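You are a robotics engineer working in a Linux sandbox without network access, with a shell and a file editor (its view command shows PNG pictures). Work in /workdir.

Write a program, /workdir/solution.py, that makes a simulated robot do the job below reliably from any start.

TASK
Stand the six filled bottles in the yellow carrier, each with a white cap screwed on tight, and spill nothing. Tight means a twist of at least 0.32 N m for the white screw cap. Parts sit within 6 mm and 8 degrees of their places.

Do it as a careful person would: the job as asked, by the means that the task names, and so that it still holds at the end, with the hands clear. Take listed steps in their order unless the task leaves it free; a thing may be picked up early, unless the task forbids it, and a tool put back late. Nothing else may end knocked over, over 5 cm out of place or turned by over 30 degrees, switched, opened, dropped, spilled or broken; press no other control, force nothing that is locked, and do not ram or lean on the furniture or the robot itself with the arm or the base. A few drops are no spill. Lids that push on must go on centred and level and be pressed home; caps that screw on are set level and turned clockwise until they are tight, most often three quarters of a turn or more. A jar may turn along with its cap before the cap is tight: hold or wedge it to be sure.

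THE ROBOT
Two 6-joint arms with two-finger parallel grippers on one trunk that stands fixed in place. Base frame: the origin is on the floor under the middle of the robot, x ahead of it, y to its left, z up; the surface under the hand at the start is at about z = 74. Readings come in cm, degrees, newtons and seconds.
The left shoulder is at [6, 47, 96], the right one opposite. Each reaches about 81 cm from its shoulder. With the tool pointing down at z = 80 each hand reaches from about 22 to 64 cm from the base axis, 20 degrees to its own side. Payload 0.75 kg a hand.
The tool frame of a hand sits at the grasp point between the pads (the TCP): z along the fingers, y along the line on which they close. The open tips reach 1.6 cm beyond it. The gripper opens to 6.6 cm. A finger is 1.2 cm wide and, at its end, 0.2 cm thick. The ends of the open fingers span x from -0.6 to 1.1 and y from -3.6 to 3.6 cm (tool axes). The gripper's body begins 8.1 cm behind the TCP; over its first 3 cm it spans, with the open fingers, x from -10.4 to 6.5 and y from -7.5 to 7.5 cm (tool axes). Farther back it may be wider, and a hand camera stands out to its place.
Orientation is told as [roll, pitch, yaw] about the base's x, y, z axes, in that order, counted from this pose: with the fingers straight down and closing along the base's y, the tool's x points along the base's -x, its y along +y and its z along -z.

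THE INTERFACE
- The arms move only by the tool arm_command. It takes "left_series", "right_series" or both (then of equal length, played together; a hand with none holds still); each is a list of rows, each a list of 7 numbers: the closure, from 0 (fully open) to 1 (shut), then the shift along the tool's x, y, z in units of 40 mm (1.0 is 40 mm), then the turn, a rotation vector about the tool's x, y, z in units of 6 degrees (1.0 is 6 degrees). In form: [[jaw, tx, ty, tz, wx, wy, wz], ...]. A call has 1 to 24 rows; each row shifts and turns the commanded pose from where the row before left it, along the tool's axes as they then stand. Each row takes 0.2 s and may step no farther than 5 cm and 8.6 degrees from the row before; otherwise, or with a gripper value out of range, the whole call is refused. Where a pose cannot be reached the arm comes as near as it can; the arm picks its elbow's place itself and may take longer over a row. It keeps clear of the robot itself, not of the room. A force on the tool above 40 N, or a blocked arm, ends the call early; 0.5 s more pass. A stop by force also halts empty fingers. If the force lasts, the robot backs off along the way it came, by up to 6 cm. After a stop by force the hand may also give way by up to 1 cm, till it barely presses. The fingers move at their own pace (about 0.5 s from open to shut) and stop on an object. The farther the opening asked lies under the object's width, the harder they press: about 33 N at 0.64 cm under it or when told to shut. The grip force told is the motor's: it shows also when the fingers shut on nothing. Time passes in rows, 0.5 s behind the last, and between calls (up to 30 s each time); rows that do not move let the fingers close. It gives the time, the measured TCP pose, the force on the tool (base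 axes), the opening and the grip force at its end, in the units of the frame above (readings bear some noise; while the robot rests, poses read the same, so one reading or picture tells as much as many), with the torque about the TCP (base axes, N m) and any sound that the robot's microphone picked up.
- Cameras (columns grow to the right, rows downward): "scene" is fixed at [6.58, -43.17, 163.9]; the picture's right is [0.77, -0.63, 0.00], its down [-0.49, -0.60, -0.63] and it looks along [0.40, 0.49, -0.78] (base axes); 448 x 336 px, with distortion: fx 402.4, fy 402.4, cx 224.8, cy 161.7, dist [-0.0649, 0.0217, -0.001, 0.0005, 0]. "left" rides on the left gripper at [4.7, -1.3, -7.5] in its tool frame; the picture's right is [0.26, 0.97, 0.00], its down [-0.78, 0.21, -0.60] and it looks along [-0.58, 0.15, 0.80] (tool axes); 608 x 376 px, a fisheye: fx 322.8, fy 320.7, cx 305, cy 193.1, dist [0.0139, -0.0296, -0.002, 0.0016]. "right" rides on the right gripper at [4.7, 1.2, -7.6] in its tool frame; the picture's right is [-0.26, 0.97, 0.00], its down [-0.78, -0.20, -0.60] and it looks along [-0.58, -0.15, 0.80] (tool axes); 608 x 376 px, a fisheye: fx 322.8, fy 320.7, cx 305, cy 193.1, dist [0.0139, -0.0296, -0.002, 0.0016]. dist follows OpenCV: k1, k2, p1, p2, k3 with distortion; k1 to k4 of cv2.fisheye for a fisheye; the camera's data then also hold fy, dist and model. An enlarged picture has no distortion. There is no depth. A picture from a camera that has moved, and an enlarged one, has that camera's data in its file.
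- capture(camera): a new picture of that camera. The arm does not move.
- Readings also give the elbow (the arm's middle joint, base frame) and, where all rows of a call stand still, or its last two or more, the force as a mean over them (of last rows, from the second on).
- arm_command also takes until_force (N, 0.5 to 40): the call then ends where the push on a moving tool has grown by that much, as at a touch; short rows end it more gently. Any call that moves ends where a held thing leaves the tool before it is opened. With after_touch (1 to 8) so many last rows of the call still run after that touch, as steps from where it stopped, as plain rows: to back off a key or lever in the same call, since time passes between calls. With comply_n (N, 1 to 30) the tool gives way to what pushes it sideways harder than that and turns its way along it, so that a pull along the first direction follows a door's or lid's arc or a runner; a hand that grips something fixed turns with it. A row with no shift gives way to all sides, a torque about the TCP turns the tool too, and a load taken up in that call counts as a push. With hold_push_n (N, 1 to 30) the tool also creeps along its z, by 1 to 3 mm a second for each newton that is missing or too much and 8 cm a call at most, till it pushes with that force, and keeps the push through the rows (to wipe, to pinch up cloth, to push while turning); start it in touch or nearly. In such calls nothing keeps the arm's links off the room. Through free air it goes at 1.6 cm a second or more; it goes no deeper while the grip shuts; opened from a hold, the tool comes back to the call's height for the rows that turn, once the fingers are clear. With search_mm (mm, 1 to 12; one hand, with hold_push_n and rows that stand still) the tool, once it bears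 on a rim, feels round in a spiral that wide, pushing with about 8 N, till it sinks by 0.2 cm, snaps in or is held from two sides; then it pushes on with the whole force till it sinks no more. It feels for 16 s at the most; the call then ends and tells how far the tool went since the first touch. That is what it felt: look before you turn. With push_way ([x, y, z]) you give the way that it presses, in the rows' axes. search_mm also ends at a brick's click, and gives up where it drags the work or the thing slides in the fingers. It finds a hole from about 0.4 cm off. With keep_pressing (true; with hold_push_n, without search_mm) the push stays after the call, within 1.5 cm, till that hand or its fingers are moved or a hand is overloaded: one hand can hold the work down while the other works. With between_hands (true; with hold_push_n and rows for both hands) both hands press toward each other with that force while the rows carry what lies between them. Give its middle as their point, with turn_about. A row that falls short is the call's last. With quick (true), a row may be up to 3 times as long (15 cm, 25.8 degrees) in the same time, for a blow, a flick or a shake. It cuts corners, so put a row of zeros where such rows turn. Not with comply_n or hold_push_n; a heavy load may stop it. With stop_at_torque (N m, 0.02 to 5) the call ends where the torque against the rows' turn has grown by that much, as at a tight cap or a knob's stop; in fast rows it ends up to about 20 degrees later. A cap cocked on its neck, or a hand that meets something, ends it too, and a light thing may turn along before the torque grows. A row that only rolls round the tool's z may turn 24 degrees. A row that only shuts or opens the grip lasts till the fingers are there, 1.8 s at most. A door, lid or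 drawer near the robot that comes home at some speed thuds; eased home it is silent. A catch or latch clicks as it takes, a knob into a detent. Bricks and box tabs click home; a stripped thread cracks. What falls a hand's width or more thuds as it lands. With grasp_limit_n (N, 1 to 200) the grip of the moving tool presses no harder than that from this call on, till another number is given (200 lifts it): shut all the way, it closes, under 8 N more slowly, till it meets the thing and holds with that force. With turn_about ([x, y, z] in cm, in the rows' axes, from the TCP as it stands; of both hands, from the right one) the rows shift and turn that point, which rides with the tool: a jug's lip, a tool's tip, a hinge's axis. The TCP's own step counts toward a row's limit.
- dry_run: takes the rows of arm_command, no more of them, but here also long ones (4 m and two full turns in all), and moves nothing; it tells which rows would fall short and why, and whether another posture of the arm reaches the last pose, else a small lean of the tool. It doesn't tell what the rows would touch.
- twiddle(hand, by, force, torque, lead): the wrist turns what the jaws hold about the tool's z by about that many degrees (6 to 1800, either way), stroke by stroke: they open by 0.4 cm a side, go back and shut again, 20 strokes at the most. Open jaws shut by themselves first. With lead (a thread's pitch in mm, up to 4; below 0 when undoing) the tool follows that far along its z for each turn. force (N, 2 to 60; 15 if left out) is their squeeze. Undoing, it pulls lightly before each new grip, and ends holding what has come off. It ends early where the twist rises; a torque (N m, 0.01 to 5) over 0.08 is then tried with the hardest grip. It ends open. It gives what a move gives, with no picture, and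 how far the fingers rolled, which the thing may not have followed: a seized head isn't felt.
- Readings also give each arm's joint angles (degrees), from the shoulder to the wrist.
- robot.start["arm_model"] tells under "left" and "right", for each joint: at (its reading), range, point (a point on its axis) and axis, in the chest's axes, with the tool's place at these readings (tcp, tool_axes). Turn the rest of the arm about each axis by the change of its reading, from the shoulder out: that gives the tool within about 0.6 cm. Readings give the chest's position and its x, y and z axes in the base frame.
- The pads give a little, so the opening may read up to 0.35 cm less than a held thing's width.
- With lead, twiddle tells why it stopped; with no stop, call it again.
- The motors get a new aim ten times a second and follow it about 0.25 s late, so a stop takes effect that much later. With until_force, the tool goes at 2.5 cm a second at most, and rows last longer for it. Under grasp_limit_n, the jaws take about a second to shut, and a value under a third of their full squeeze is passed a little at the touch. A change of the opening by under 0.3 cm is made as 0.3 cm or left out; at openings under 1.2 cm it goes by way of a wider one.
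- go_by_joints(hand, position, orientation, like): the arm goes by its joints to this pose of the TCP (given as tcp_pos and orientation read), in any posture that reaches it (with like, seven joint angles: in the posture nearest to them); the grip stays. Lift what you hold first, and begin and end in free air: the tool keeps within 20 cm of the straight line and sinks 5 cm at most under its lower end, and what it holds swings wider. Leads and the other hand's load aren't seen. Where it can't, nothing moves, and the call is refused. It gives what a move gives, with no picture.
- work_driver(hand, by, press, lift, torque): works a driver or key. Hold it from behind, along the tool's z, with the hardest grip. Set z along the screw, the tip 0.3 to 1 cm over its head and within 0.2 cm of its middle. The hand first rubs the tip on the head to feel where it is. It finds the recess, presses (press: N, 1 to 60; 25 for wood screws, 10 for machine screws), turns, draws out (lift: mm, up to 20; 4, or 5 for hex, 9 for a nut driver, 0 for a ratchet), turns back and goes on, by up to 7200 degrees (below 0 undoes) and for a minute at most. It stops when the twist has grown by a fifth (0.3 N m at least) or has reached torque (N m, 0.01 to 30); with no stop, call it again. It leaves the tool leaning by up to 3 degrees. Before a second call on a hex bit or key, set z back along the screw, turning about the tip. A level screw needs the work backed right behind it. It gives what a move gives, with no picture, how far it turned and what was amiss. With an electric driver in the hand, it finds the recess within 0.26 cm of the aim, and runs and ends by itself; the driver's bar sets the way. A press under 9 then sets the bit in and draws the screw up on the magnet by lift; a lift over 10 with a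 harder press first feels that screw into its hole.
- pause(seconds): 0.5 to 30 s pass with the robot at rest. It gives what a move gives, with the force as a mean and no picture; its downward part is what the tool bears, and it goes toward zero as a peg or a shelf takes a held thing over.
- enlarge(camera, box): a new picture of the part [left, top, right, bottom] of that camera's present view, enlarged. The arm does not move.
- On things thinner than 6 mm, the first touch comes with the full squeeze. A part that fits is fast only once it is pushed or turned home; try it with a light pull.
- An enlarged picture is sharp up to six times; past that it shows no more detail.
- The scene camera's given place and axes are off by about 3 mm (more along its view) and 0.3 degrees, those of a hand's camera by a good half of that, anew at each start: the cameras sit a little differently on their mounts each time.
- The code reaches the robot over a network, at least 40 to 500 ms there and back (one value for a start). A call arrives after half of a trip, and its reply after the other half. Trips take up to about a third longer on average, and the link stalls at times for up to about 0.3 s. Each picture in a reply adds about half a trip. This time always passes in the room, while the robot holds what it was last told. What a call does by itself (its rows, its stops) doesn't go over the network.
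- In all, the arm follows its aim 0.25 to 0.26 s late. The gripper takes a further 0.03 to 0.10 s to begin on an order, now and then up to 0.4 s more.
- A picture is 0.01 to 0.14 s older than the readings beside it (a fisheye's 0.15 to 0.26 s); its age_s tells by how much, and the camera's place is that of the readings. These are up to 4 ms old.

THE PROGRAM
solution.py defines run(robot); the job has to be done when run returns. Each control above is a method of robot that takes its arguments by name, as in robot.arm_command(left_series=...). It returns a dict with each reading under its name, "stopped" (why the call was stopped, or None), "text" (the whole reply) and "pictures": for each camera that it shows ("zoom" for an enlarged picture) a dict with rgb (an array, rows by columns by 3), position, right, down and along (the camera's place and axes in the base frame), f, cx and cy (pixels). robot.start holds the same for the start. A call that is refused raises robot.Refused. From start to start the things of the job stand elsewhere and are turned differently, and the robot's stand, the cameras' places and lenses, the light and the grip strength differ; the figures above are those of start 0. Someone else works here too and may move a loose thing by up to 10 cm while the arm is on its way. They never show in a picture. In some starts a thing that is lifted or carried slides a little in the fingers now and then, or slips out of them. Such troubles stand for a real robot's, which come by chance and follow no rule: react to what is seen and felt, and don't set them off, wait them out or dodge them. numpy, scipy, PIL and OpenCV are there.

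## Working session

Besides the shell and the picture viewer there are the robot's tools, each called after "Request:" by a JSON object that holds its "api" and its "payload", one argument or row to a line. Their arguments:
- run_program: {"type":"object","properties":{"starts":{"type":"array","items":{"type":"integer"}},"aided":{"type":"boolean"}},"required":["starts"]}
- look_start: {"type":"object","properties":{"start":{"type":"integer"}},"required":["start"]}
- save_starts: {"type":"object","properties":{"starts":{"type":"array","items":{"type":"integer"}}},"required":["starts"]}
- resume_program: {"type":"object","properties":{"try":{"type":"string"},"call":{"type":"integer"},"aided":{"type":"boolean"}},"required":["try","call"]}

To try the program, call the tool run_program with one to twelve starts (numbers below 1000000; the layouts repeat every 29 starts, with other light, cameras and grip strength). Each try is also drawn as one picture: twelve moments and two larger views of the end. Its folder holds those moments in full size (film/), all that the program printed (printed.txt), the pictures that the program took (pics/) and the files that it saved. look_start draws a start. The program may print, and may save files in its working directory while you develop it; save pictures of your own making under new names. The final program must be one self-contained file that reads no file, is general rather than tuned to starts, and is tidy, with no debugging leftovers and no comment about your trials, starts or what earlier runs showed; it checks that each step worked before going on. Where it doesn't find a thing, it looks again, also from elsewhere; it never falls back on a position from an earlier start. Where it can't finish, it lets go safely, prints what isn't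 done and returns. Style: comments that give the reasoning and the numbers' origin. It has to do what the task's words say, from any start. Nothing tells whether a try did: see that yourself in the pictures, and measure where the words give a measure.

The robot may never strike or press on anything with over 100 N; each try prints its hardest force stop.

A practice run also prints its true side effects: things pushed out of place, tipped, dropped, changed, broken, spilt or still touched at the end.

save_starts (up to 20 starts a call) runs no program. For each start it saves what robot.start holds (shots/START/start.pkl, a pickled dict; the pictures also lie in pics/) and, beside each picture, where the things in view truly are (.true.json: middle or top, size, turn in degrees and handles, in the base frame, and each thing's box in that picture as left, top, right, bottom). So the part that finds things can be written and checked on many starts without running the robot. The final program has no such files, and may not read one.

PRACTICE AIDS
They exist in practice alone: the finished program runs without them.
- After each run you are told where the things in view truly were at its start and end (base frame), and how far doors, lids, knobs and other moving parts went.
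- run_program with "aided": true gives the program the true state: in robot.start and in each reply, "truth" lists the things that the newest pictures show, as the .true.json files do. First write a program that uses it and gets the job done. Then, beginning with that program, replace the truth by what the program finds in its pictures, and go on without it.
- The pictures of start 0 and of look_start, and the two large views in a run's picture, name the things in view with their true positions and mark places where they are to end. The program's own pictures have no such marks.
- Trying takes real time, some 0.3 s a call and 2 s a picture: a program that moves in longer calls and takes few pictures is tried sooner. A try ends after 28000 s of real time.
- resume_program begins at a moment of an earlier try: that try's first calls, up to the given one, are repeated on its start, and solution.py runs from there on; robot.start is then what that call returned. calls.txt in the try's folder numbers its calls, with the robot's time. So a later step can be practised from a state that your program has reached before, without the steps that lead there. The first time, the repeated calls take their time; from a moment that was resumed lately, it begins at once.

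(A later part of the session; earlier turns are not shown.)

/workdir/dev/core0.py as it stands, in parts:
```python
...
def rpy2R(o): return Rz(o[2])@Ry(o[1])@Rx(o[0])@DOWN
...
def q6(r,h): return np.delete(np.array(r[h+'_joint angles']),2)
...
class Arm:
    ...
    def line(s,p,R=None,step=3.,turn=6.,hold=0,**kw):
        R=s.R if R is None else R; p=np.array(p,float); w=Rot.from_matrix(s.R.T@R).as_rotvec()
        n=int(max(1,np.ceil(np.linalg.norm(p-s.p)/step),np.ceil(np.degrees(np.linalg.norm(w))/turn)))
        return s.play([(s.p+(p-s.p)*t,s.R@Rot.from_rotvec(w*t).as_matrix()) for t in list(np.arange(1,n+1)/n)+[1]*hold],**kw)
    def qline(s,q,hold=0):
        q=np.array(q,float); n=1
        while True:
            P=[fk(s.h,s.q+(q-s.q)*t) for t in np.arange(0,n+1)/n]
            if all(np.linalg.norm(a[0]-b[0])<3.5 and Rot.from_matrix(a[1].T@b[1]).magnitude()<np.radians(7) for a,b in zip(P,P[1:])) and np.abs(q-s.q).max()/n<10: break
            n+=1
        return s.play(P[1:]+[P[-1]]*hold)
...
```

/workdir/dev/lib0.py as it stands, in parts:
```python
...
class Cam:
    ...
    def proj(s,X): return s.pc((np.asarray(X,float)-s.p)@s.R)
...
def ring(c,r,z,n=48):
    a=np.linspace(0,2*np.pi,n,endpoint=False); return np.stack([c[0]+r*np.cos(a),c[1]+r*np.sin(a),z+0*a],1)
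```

View /workdir/dev/a.png

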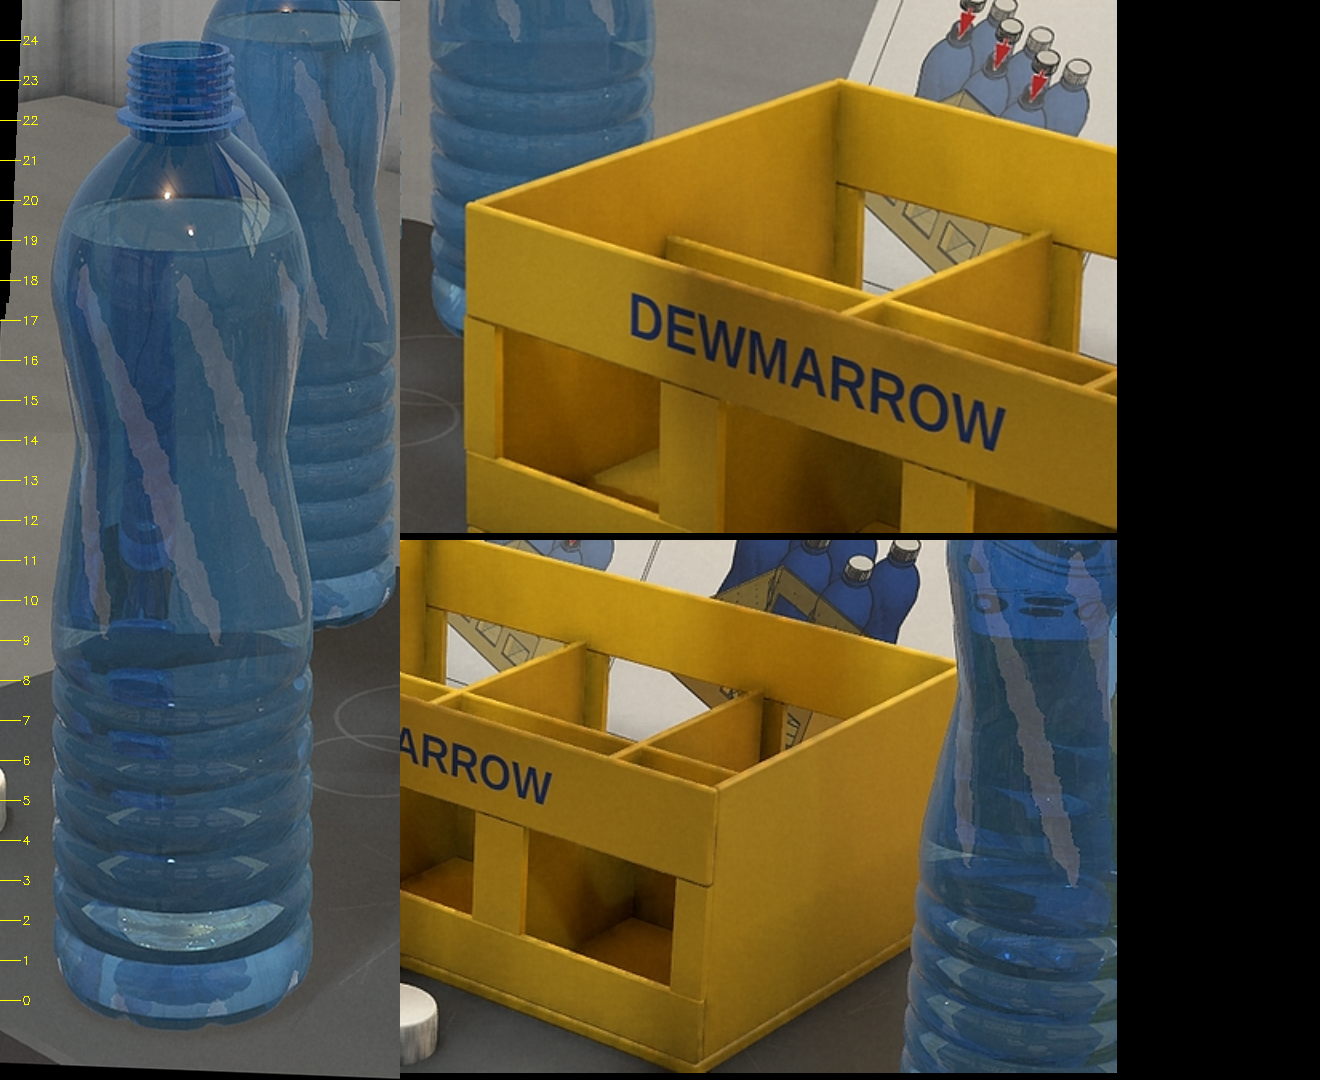

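View /workdir/dev/b.png

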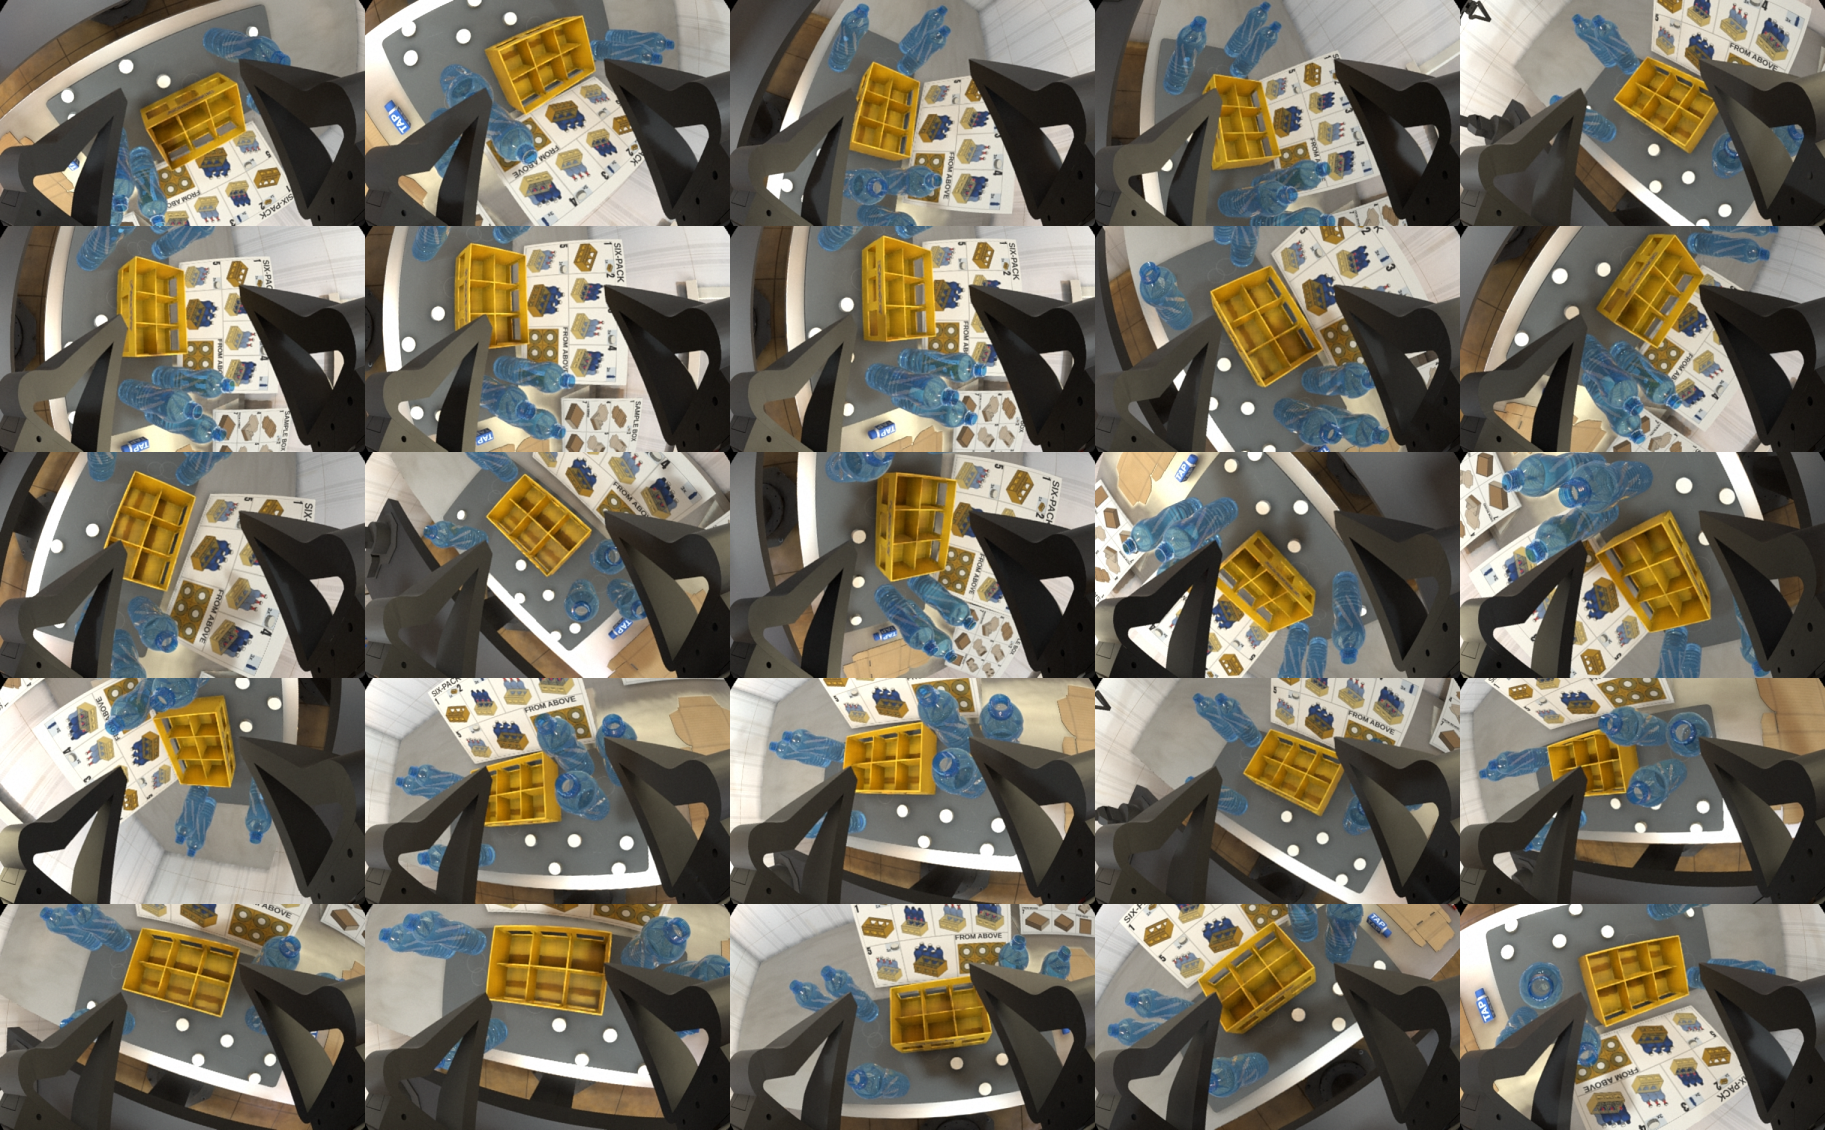

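```bash
cd /workdir; cat > dev/e1.py <<'E'
import sys; sys.path.insert(0,'dev')
from lib0 import *
from core0 import *
from scipy.ndimage import map_coordinates
np.set_printoptions(precision=2,suppress=True,linewidth=170)
def fitpic(pic,car,caps,dbg=None):
    c=Cam(pic); rgb=c.rgb.astype(np.float32); r,g,b=rgb.transpose(2,0,1)
    yel=((r-b)>0.55*r)&(r>50)&(g>0.55*r)&(g<0.98*r)
    S=cv2.GaussianBlur((r+g)/2-b,(0,0),0.7)
    cor=np.array([[car[0]+a*7.45,car[1]+b_*11.1,z] for a in(-1,1) for b_ in (-1,1) for z in (75,84.2)])
    p0,R0=c.p.copy(),c.R.copy()
    def setx(x): c.p=p0+x[:3]; c.R=Rot.from_rotvec(np.radians(x[3:])).as_matrix()@R0
    def hull():
        X=(cor-c.p)@c.R; idx=cv2.convexHull((X[:,:2]/X[:,2:]).astype(np.float32),returnPoints=False)[:,0]
        P=[];T=[]
        for i,j in zip(idx,np.roll(idx,-1)):
            n=int(np.linalg.norm(cor[j]-cor[i])/0.4); t=np.linspace(.04,.96,n)[:,None]
            P.append(cor[i]+(cor[j]-cor[i])*t); T.append(np.tile((cor[j]-cor[i])/np.linalg.norm(cor[j]-cor[i]),(n,1)))
        return np.vstack(P),np.vstack(T)
    P,T=hull(); m=np.zeros(yel.shape,np.uint8); cv2.fillPoly(m,[c.proj(P).round().astype(np.int32)],1)
    Y=np.pad(yel.astype(np.float32),60); k=m.astype(np.float32)*2-cv2.dilate(m,np.ones((15,15)))
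    sc=cv2.matchTemplate(Y,k,cv2.TM_CCORR); dy,dx=np.unravel_index(sc.argmax(),sc.shape); sh=np.array([dx-60,dy-60])
    tgt=c.proj(P)+sh
    def r0(x): setx(x); return np.r_[(c.proj(P)-tgt).ravel()*.1,x[:3]*3,x[3:]*.3]
    x=least_squares(r0,np.zeros(6)).x
    wh=((rgb.min(2)>150)&(rgb.max(2)-rgb.min(2)<50)).astype(np.uint8)
    G=cv2.GaussianBlur(rgb.mean(2),(0,0),.7)
    for it,reach in enumerate((14,9,6,4,3,3)):
        setx(x); P,T=hull(); uv=c.proj(P); t=c.proj(P+T*.01)-uv; t/=np.linalg.norm(t,axis=1)[:,None]; n=np.stack([t[:,1],-t[:,0]],1)
        n*=np.sign(((uv-uv.mean(0))*n).sum(1))[:,None]
        sets=[(P,uv,n,S,15)]
        if it>=2:
          for cp in caps:
            a=ring(cp,1.56,76.33,24); b_=ring(cp,1.58,75,24); v=(a-c.p)[:,:2]; far=((a[:,:2]-cp)*v).sum(1)>0.3*1.56*np.linalg.norm(v,axis=1)
            u=c.proj(a); nn=u-u.mean(0); nn/=np.linalg.norm(nn,axis=1)[:,None]
            sets.append((a[far],u[far],nn[far],G,25))
        PP=[];NN=[];UU=[]
        for P,uv,n,I,th in sets:
            s=np.arange(-reach-1,reach+1.01,.5); q=uv[:,None]+n[:,None]*s[None,:,None]
            pr=map_coordinates(I,[q[...,1],q[...,0]],order=1,cval=np.nan); d=np.nan_to_num(pr[:,:-4]-pr[:,4:]); s=s[2:-2]
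            j=np.clip(d.argmax(1),1,len(s)-2); i=np.arange(len(j)); a,b_,e=d[i,j-1],d[i,j],d[i,j+1]
            off=s[j]+.5*np.clip(.5*(a-e)/(a-2*b_+e-1e-9),-1,1); ok=(b_>th)&(b_>=a)&(b_>=e)
            PP.append(P[ok]);NN.append(n[ok]);UU.append((uv+n*off[:,None])[ok])
        PP,NN,UU=map(np.vstack,(PP,NN,UU))
        def r1(x): setx(x); return np.r_[((c.proj(PP)-UU)*NN).sum(1),x[:3]*.1,x[3:]*.05]
        o=least_squares(r1,x,loss='cauchy',f_scale=max(.4,reach/8)); x=o.x
    setx(x); e=o.fun[:-6]
    if dbg is not None:
        im=cv2.resize(c.rgb[:,:,::-1],None,fx=2,fy=2)
        for u,ee in zip(c.proj(PP),e): cv2.circle(im,tuple(int(v) for v in (u*2+.5).round()),1,(0,255,0) if abs(ee)<.7 else (0,0,255),-1)
        dbg.append(im)
    return c.p.copy(),c.R.copy(),(np.abs(e)<.7).sum(),len(e),np.median(np.abs(e))
if __name__=='__main__':
    log=pickle.load(open('runs/004_start15/log.pkl','rb'))
    caps=np.array([(35.1,24.8),(30.6,-8.1),(37.2,-13.3),(37.8,-1.9),(35.7,-25.2),(30,-23.1)])
    dbg=[];out=[]
    for q,r,pic in log:
        c=Cam(pic); p,R,n,N,e=fitpic(pic,(49.6,1.0),caps,dbg)
        pt,Rt=np.array(r['right_tcp_pos']),rpy2R(r['right_orientation'])
        cp=Rt.T@(c.p-pt); cR=Rt.T@c.R
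        Rtt=R@cR.T; ptt=p-Rtt@cp
        print(q6(r,'right'),n,N,round(e,2),'dTCP',ptt-pt,'tool',Rt.T@(ptt-pt),'rot',Rot.from_matrix(Rtt@Rt.T).as_rotvec(degrees=True),'tool',Rot.from_matrix(Rt.T@Rtt).as_rotvec(degrees=True))
        out.append((q6(r,'right'),pt,Rt,ptt,Rtt,cp,cR))
    pickle.dump(out,open('dev/true15.pkl','wb'))
    cv2.imwrite('dev/a.png',np.vstack([dbg[0],dbg[8]]))
E
python3 dev/e1.py
```

```text
[61.2  8.6 74.1 10.6 79.1 64.9] 263 269 0.18 dTCP [ 0.05 -0.06  0.27] tool [-0.04  0.05 -0.27] rot [-0.83 -0.19  0.01] tool [ 0.81 -0.24 -0.07]
[26.4  7.2 79.2 34.4 78.8 25.9] 268 269 0.13 dTCP [ 0.15 -0.18  0.26] tool [-0.14  0.02 -0.32] rot [-0.63  0.6   0.49] tool [ 0.66  0.75 -0.01]
[26.4 -8.4 97.9 56.5 56.8 59.3] 198 202 0.12 dTCP [-0.02 -0.06  0.26] tool [ 0.13  0.15 -0.17] rot [-0.68  0.21  0.88] tool [ 1.06  0.18 -0.34]
[ 48.5 -24.1 125.1  56.4  10.6  67.9] 181 186 0.15 dTCP [-0.33  0.    0.24] tool [ 0.33 -0.02 -0.23] rot [-0.11 -0.2   1.07] tool [ 0.56  0.78 -0.52]
[ 39.8 -12.7 106.   20.6  26.7 164.7] 241 244 0.12 dTCP [ 0.05 -0.14  0.05] tool [ 0.03  0.13 -0.09] rot [-0.69  0.48  0.46] tool [ 0.24 -0.88 -0.28]
[ 66.  -12.6 109.9 -29.   30.  145.3] 192 208 0.19 dTCP [-0.03  0.07  0.21] tool [ 0.14  0.16 -0.09] rot [-0.92 -0.55 -0.53] tool [-0.03 -1.05 -0.56]
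[ 62.1  -4.8  98.6 -28.7  36.  140.9] 208 222 0.23 dTCP [ 0.06 -0.07  0.3 ] tool [-0.03  0.26 -0.17] rot [-0.72 -0.23 -0.58] tool [ 0.07 -0.91 -0.24]
[ 73.2  -9.6 111.9 -42.5  37.  162.7] 255 261 0.18 dTCP [-0.   -0.03  0.3 ] tool [ 0.05  0.22 -0.2 ] rot [-0.57 -0.75 -0.66] tool [-0.47 -0.99 -0.34]
[ 53.8   7.4  82.2  -9.2  41.3 158.4] 259 261 0.15 dTCP [ 0.21 -0.11  0.23] tool [ 0.05  0.31 -0.09] rot [-0.9   0.33 -0.22] tool [ 0.14 -0.96 -0.16]
[ 64.1  -5.7 100.3  -8.1  50.6  98.6] 261 267 0.16 dTCP [ 0.   -0.01  0.22] tool [-0.02  0.13 -0.18] rot [-0.86 -0.35 -0.13] tool [ 0.54 -0.67 -0.35]
[35.4 25.6 48.4 28.5 75.2 86.1] 186 186 0.08 dTCP [ 0.22 -0.07  0.1 ] tool [-0.15  0.18 -0.1 ] rot [-0.97  0.45  0.24] tool [ 1.03 -0.38 -0.01]
[ 33.7  28.   30.7  14.6  87.3 162. ] 279 280 0.18 dTCP [-0.1  -0.56  0.01] tool [-0.41  0.23 -0.33] rot [-0.67  0.24 -0.2 ] tool [-0.27 -0.69  0.07]
[ 73.1  41.   26.9 -23.8  89.7 135.2] 246 253 0.15 dTCP [ 0.31 -0.44  0.56] tool [-0.52  0.39 -0.42] rot [-0.14  0.36 -0.64] tool [ 0.38 -0.33  0.55]
[ 68.1  14.7  67.8 -11.  104.9   4. ] 260 266 0.2 dTCP [-0.07 -0.01  0.42] tool [ 0.09 -0.03 -0.42] rot [-0.69 -0.2  -0.29] tool [0.47 0.57 0.24]
[ 53.9  24.8  57.3 -15.6 101.9 -22.9] 252 261 0.18 dTCP [ 0.18 -0.12  0.49] tool [ 0.14 -0.31 -0.41] rot [-0.59  0.55 -0.38] tool [-0.41  0.77  0.15]
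[ 46.1  -7.8  90.5  -8.7  72.8 -43.8] 227 232 0.13 dTCP [ 0.06 -0.18  0.57] tool [ 0.07 -0.28 -0.52] rot [-0.88  0.65 -0.3 ] tool [-0.62  0.94  0.05]
[  45.9  -14.7  110.1  -35.6   41.2 -117.4] 200 204 0.12 dTCP [ 0.46 -0.29  0.17] tool [0.45 0.3  0.17] rot [-0.59  0.72 -0.55] tool [-0.87 -0.65  0.05]
[  39.9  -13.7  107.9  -11.7   39.3 -142. ] 227 234 0.14 dTCP [ 0.19 -0.59 -0.05] tool [ 0.12  0.61 -0.07] rot [-0.23  0.65 -0.16] tool [-0.29 -0.62  0.2 ]
[  47.9  -10.8   93.9   -5.8   41.8 -166.8] 253 258 0.1 dTCP [ 0.31 -0.51  0.04] tool [ 0.03  0.59 -0.13] rot [-0.46  0.63 -0.16] tool [-0.16 -0.76  0.17]
[  24.4    2.2   81.1    4.9   65.8 -157.4] 154 161 0.15 dTCP [ 0.13 -0.56 -0.12] tool [ 0.09  0.58 -0.  ] rot [-0.29  0.94 -0.03] tool [-0.32 -0.91  0.17]
[  53.1   14.2   64.7  -14.7   67.  -154. ] 278 283 0.13 dTCP [-0.13 -0.12  0.21] tool [-0.01  0.04 -0.28] rot [-1.05 -0.11 -0.61] tool [-1.14 -0.4  -0.09]
[  51.    25.4   54.4  -11.6   71.9 -147.3] 201 204 0.09 dTCP [ 0.16 -0.25  0.2 ] tool [ 0.17  0.27 -0.16] rot [-0.87  0.41 -0.39] tool [-0.81 -0.65  0.05]
[  75.2   25.7   53.5  -54.6   79.  -110.4] 231 241 0.21 dTCP [ 0.18 -0.35  0.41] tool [ 0.43  0.36 -0.09] rot [-0.09  0.26 -0.95] tool [-0.84 -0.27  0.44]
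[ 75.1  42.2  26.2 -47.7 109.2 -99.1] 242 250 0.21 dTCP [-0.02 -0.41  0.51] tool [ 0.46  0.38 -0.27] rot [ 0.14  0.46 -0.94] tool [-0.71 -0.45  0.65]
[ 26.7  37.   28.7  37.7 108.6  34.5] 278 279 0.13 dTCP [ 0.18 -0.23  0.12] tool [-0.11 -0.13 -0.26] rot [-0.86  0.45  0.22] tool [0.8  0.53 0.26]
[  58.2  -22.7  124.1  -75.4   20.3 -122.2] 208 209 0.12 dTCP [ 1.17 -0.68  0.77] tool [0.33 1.49 0.28] rot [ 0.26  0.79 -0.63] tool [-0.2  -0.59  0.84]
[60.9  7.5 74.3 10.7 78.9 64.7] 261 269 0.2 dTCP [ 0.14 -0.04  0.32] tool [-0.13  0.09 -0.32] rot [-0.83 -0.04  0.  ] tool [ 0.82 -0.1  -0.02]
```

View /workdir/dev/a.png

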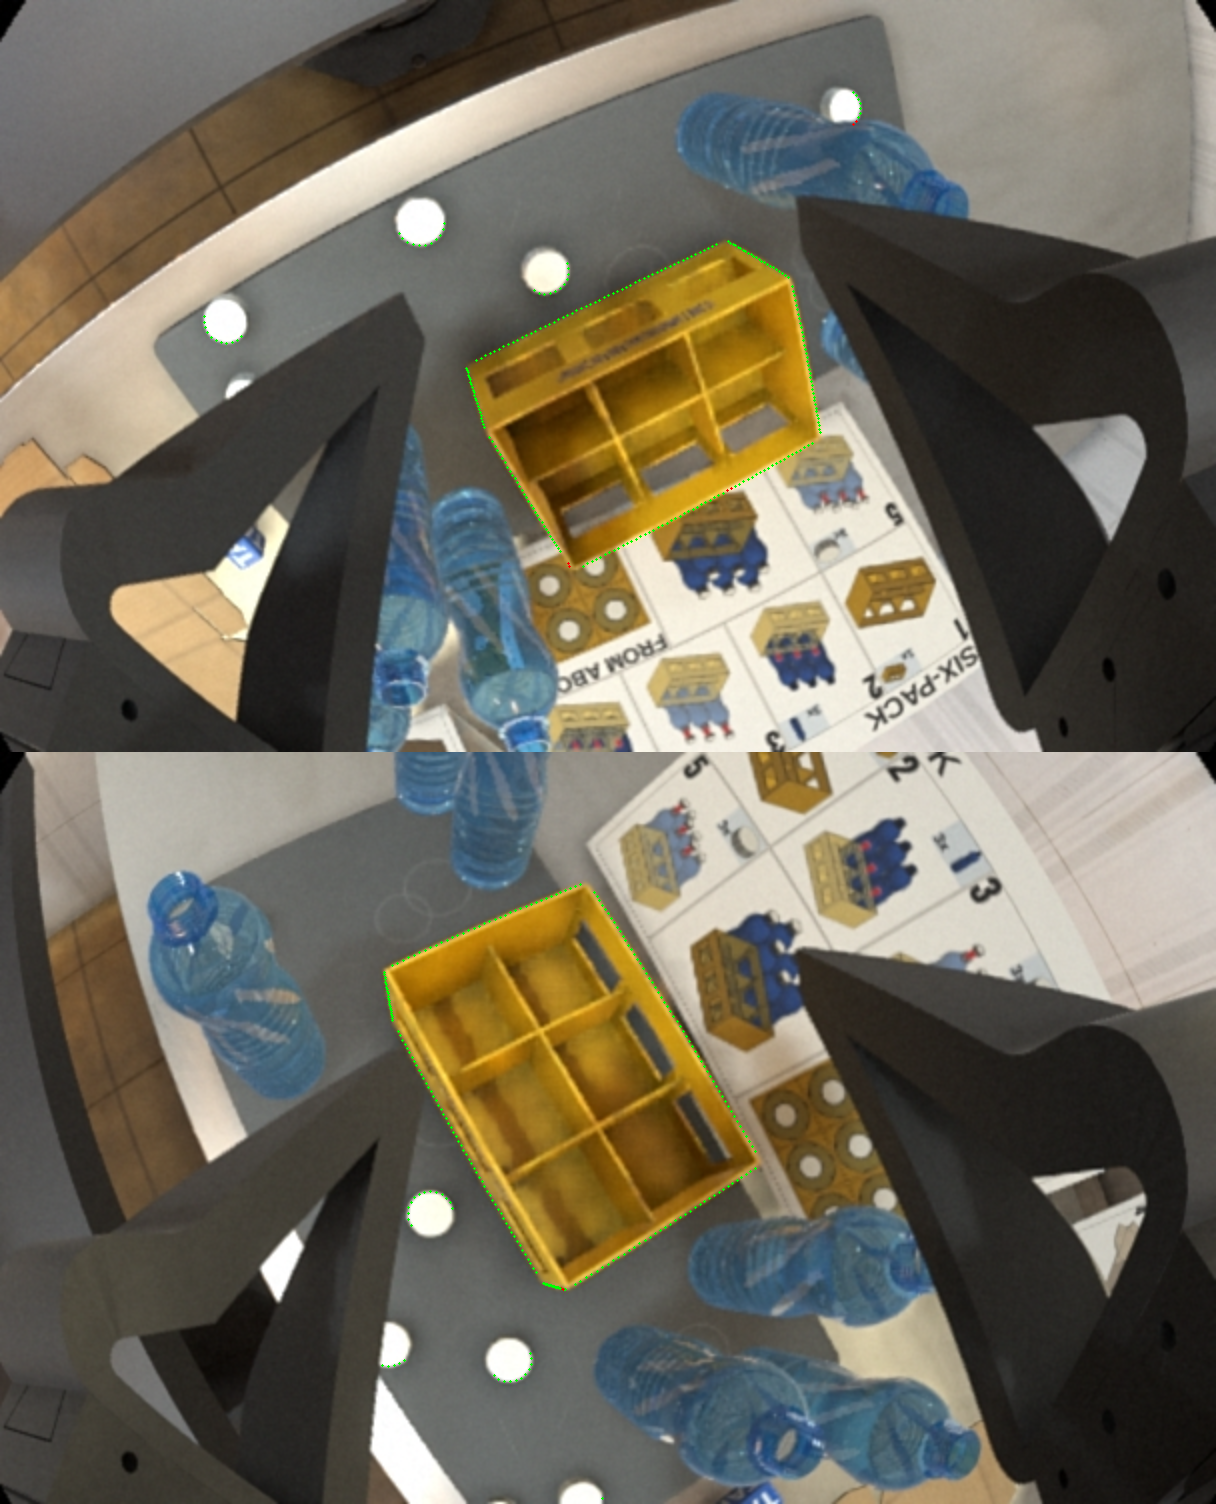

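```bash
cd /workdir; cat > dev/x1.py <<'E'
Q=[[61, 8, 74, 11, 79, 65], [27, 6, 80, 34, 78, 26], [27, -9, 98, 56, 56, 60], [49, -24, 125, 54, 10, 70], [40, -12, 105, 19, 27, 166], [73, -10, 112, -42, 37, 162], [54, 8, 82, -10, 41, 159], [64, -6, 100, -8, 51, 98], [36, 26, 48, 28, 75, 86], [34, 28, 31, 14, 87, 162], [73, 42, 26, -24, 90, 135], [68, 14, 68, -11, 105, 4], [54, 25, 57, -16, 102, -23], [46, -8, 90, -9, 73, -44], [46, -15, 110, -36, 41, -118], [48, -10, 93, -6, 42, -167], [25, 3, 80, 4, 66, -157], [51, 26, 54, -12, 72, -147], [75, 25, 54, -55, 79, -110], [75, 41, 29, -47, 108, -98], [27, 35, 30, 37, 108, 34], [61, 8, 74, 11, 79, 65]]
def run(robot):
    log=[]
    L,R=Arm(robot,'left'),Arm(robot,'right')
    for A in (L,R): A.line([A.p[0],A.p[1],112])
    L.qline([5,-10,80,0,100,5])
    for A in (R,L):
        for q in Q:
            A.qline(q,hold=3)
            r=A.r
            pic=robot.capture(camera=A.h)['pictures'][A.h]
            log.append((A.h,q,{k:v for k,v in r.items() if k!='pictures'},pic))
        A.qline([5,-10,80,0,100,5])
    pickle.dump(log,open('log.pkl','wb'))
E
cat dev/core0.py dev/x1.py > solution.py
```

```text
(no output)
```

Request:
{"api": "run_program", "payload": {
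  "starts": [18,19,0],
  "aided": true
}}

```text
start 18: the program ran to its end; ended at 168 s after 95 calls; force stops 0; side effects: none; picture: runs/005_start18/film.png
truly, at the start (base frame, cm): filled bottle middle [54.6, 18.5, 86.7], turned -90.0 degrees; filled bottle middle [52.8, 35.8, 85.7], turned 169.0 degrees; filled bottle middle [43.8, 25.2, 86.7], turned -64.0 degrees; filled bottle middle [55.6, -16.0, 86.7], turned -122.0 degrees; filled bottle middle [55.0, -25.8, 86.7], turned 69.0 degrees; filled bottle middle [45.2, -17.2, 86.7], turned 6.0 degrees; white screw cap middle [38.8, 10.2, 75.7], turned 72.0 degrees; white screw cap middle [29.2, 5.2, 75.7], turned 93.0 degrees; white screw cap middle [30.0, 27.3, 75.7], turned 93.0 degrees; white screw cap middle [30.4, -21.0, 75.7], turned -11.0 degrees; white screw cap middle [38.7, 1.7, 75.7], turned 4.0 degrees; white screw cap middle [33.6, -3.0, 75.7], turned -139.0 degrees; bottle carrier middle [49.6, 1.0, 79.6], turned -90.0 degrees; grey work board middle [44.1, 1.0, 74.5], turned -90.0 degrees; blue water sample middle [44.6, -34.5, 75.4], turned -178.0 degrees; brown sample box left front ear middle [35.9, -43.2, 74.1], turned to -0.0 degrees (shut 90.0, open 0.0)
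truly, at the end (base frame, cm): filled bottle middle [54.6, 18.5, 86.7], turned -90.0 degrees; filled bottle middle [52.8, 35.8, 85.7], turned 169.0 degrees; filled bottle middle [43.8, 25.2, 86.7], turned -64.0 degrees; filled bottle middle [55.6, -16.0, 86.7], turned -122.0 degrees; filled bottle middle [55.0, -25.8, 86.7], turned 69.0 degrees; filled bottle middle [45.2, -17.2, 86.7], turned 6.0 degrees; white screw cap middle [38.8, 10.2, 75.7], turned 72.0 degrees; white screw cap middle [29.2, 5.2, 75.7], turned 93.0 degrees; white screw cap middle [30.0, 27.3, 75.7], turned 93.0 degrees; white screw cap middle [30.4, -21.0, 75.7], turned -11.0 degrees; white screw cap middle [38.7, 1.7, 75.7], turned 4.0 degrees; white screw cap middle [33.6, -3.0, 75.7], turned -139.0 degrees; brown sample box left front ear middle [35.9, -43.2, 74.1], turned to -0.0 degrees (shut 90.0, open 0.0); blue water sample middle [44.6, -34.5, 75.4], turned -178.0 degrees; brown sample box left side middle [44.9, -43.2, 74.1], turned to 0.0 degrees (shut 90.0, open 0.0); brown sample box front wall middle [36.1, -53.5, 74.1], turned to -0.0 degrees (shut 90.0, open 0.0)
truly, parts that move: brown sample box left front ear turns from 90 (shut) to 0 (open) degrees: -0 at the start, -0 to -0 on the way, -0 at the end; brown sample box left side turns from 90 (shut) to 0 (open) degrees: 0 at the start, 0 to 0 on the way, 0 at the end; brown sample box left back ear turns from 90 (shut) to 0 (open) degrees: 0 at the start, 0 to 0 on the way, 0 at the end; brown sample box front wall turns from 90 (shut) to 0 (open) degrees: -0 at the start, -0 to -0 on the way, -0 at the end

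start 19: the program ran to its end; ended at 174 s after 95 calls; force stops 0; side effects: none; picture: runs/005_start19/film.png
truly, at the start (base frame, cm): filled bottle middle [54.6, 18.5, 86.7], turned -90.0 degrees; filled bottle middle [58.5, 38.6, 85.7], turned -174.0 degrees; filled bottle middle [43.8, 25.1, 86.7], turned -165.0 degrees; filled bottle middle [56.2, -17.7, 86.7], turned -2.0 degrees; filled bottle middle [51.6, -26.0, 86.7], turned -90.0 degrees; filled bottle middle [42.6, -18.6, 86.7], turned 165.0 degrees; white screw cap middle [47.5, 18.3, 75.7], turned -89.0 degrees; white screw cap middle [37.1, 14.6, 75.7], turned -123.0 degrees; white screw cap middle [32.1, 25.6, 75.7], turned -56.0 degrees; white screw cap middle [36.0, -0.5, 75.7], turned 22.0 degrees; white screw cap middle [35.1, -20.2, 75.7], turned -178.0 degrees; bottle carrier middle [49.6, 1.0, 79.6], turned -90.0 degrees; grey work board middle [44.1, 1.0, 74.5], turned -90.0 degrees; blue water sample middle [44.6, -34.5, 75.4], turned -178.0 degrees; brown sample box left front ear middle [35.9, -43.2, 74.1], turned to -0.0 degrees (shut 90.0, open 0.0); brown sample box left side middle [44.9, -43.2, 74.1], turned to 0.0 degrees (shut 90.0, open 0.0)
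truly, at the end (base frame, cm): filled bottle middle [54.6, 18.5, 86.7], turned -90.0 degrees; filled bottle middle [58.5, 38.6, 85.7], turned -174.0 degrees; filled bottle middle [43.8, 25.1, 86.7], turned -165.0 degrees; filled bottle middle [56.2, -17.7, 86.7], turned -2.0 degrees; filled bottle middle [51.6, -26.0, 86.7], turned -90.0 degrees; filled bottle middle [42.6, -18.6, 86.7], turned 165.0 degrees; white screw cap middle [47.5, 18.3, 75.7], turned -89.0 degrees; white screw cap middle [37.1, 14.6, 75.7], turned -123.0 degrees; white screw cap middle [32.1, 25.6, 75.7], turned -56.0 degrees; white screw cap middle [36.0, -0.5, 75.7], turned 22.0 degrees; white screw cap middle [59.1, -25.4, 75.7], turned -152.0 degrees; white screw cap middle [35.1, -20.2, 75.7], turned -178.0 degrees; brown sample box left front ear middle [35.9, -43.2, 74.1], turned to -0.0 degrees (shut 90.0, open 0.0); blue water sample middle [44.6, -34.5, 75.4], turned -178.0 degrees; brown sample box left side middle [44.9, -43.2, 74.1], turned to 0.0 degrees (shut 90.0, open 0.0); brown sample box front wall middle [36.1, -53.5, 74.1], turned to -0.0 degrees (shut 90.0, open 0.0)
truly, parts that move: brown sample box left front ear turns from 90 (shut) to 0 (open) degrees: -0 at the start, -0 to -0 on the way, -0 at the end; brown sample box left side turns from 90 (shut) to 0 (open) degrees: 0 at the start, 0 to 0 on the way, 0 at the end; brown sample box left back ear turns from 90 (shut) to 0 (open) degrees: 0 at the start, 0 to 0 on the way, 0 at the end; brown sample box front wall turns from 90 (shut) to 0 (open) degrees: -0 at the start, -0 to -0 on the way, -0 at the end; brown sample box wall top turns from 90 (shut) to 0 (open) degrees: -0 at the start, -0 to -0 on the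 way, -0 at the end

start 0: the program ran to its end; ended at 160 s after 95 calls; force stops 0; side effects: none; picture: runs/005_start0/film.png
truly, at the start (base frame, cm): filled bottle middle [54.6, 18.5, 86.7], turned -90.0 degrees; filled bottle middle [54.1, 38.6, 85.7], turned -49.0 degrees; filled bottle middle [45.3, 17.9, 86.7], turned 104.0 degrees; filled bottle middle [50.4, -15.6, 86.7], turned -166.0 degrees; filled bottle middle [56.2, -25.5, 86.7], turned -45.0 degrees; filled bottle middle [37.8, -16.2, 86.7], turned 70.0 degrees; white screw cap middle [29.5, 1.1, 75.7], turned 98.0 degrees; white screw cap middle [37.4, 13.5, 75.7], turned -100.0 degrees; white screw cap middle [36.5, 5.4, 75.7], turned 70.0 degrees; white screw cap middle [31.3, 5.8, 75.7], turned -88.0 degrees; white screw cap middle [38.1, -23.6, 75.7], turned -163.0 degrees; white screw cap middle [32.5, -4.3, 75.7], turned -128.0 degrees; grey work board middle [44.1, 1.0, 74.5], turned -90.0 degrees; bottle carrier middle [49.6, 1.0, 79.6], turned -90.0 degrees; blue water sample middle [44.7, -34.5, 75.4], turned -178.0 degrees; brown sample box left front ear middle [35.9, -43.2, 74.1], turned to -0.0 degrees (shut 90.0, open 0.0)
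truly, at the end (base frame, cm): filled bottle middle [54.6, 18.5, 86.7], turned -90.0 degrees; filled bottle middle [54.1, 38.6, 85.7], turned -49.0 degrees; filled bottle middle [45.3, 17.9, 86.7], turned 104.0 degrees; filled bottle middle [50.4, -15.6, 86.7], turned -166.0 degrees; filled bottle middle [56.2, -25.5, 86.7], turned -45.0 degrees; filled bottle middle [37.8, -16.2, 86.7], turned 70.0 degrees; white screw cap middle [29.5, 1.1, 75.7], turned 98.0 degrees; white screw cap middle [37.4, 13.5, 75.7], turned -100.0 degrees; white screw cap middle [36.5, 5.4, 75.7], turned 70.0 degrees; white screw cap middle [31.3, 5.8, 75.7], turned -88.0 degrees; white screw cap middle [38.1, -23.6, 75.7], turned -163.0 degrees; white screw cap middle [32.5, -4.3, 75.7], turned -128.0 degrees; brown sample box left front ear middle [35.9, -43.2, 74.1], turned to -0.0 degrees (shut 90.0, open 0.0); blue water sample middle [44.7, -34.5, 75.4], turned -178.0 degrees; brown sample box left side middle [44.9, -43.2, 74.1], turned to 0.0 degrees (shut 90.0, open 0.0); brown sample box front wall middle [36.1, -53.5, 74.1], turned to -0.0 degrees (shut 90.0, open 0.0)
truly, parts that move: brown sample box left front ear turns from 90 (shut) to 0 (open) degrees: -0 at the start, -0 to -0 on the way, -0 at the end; brown sample box left side turns from 90 (shut) to 0 (open) degrees: 0 at the start, 0 to 0 on the way, 0 at the end; brown sample box left back ear turns from 90 (shut) to 0 (open) degrees: 0 at the start, 0 to 0 on the way, 0 at the end; brown sample box front wall turns from 90 (shut) to 0 (open) degrees: -0 at the start, -0 to -0 on the way, -0 at the end
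```

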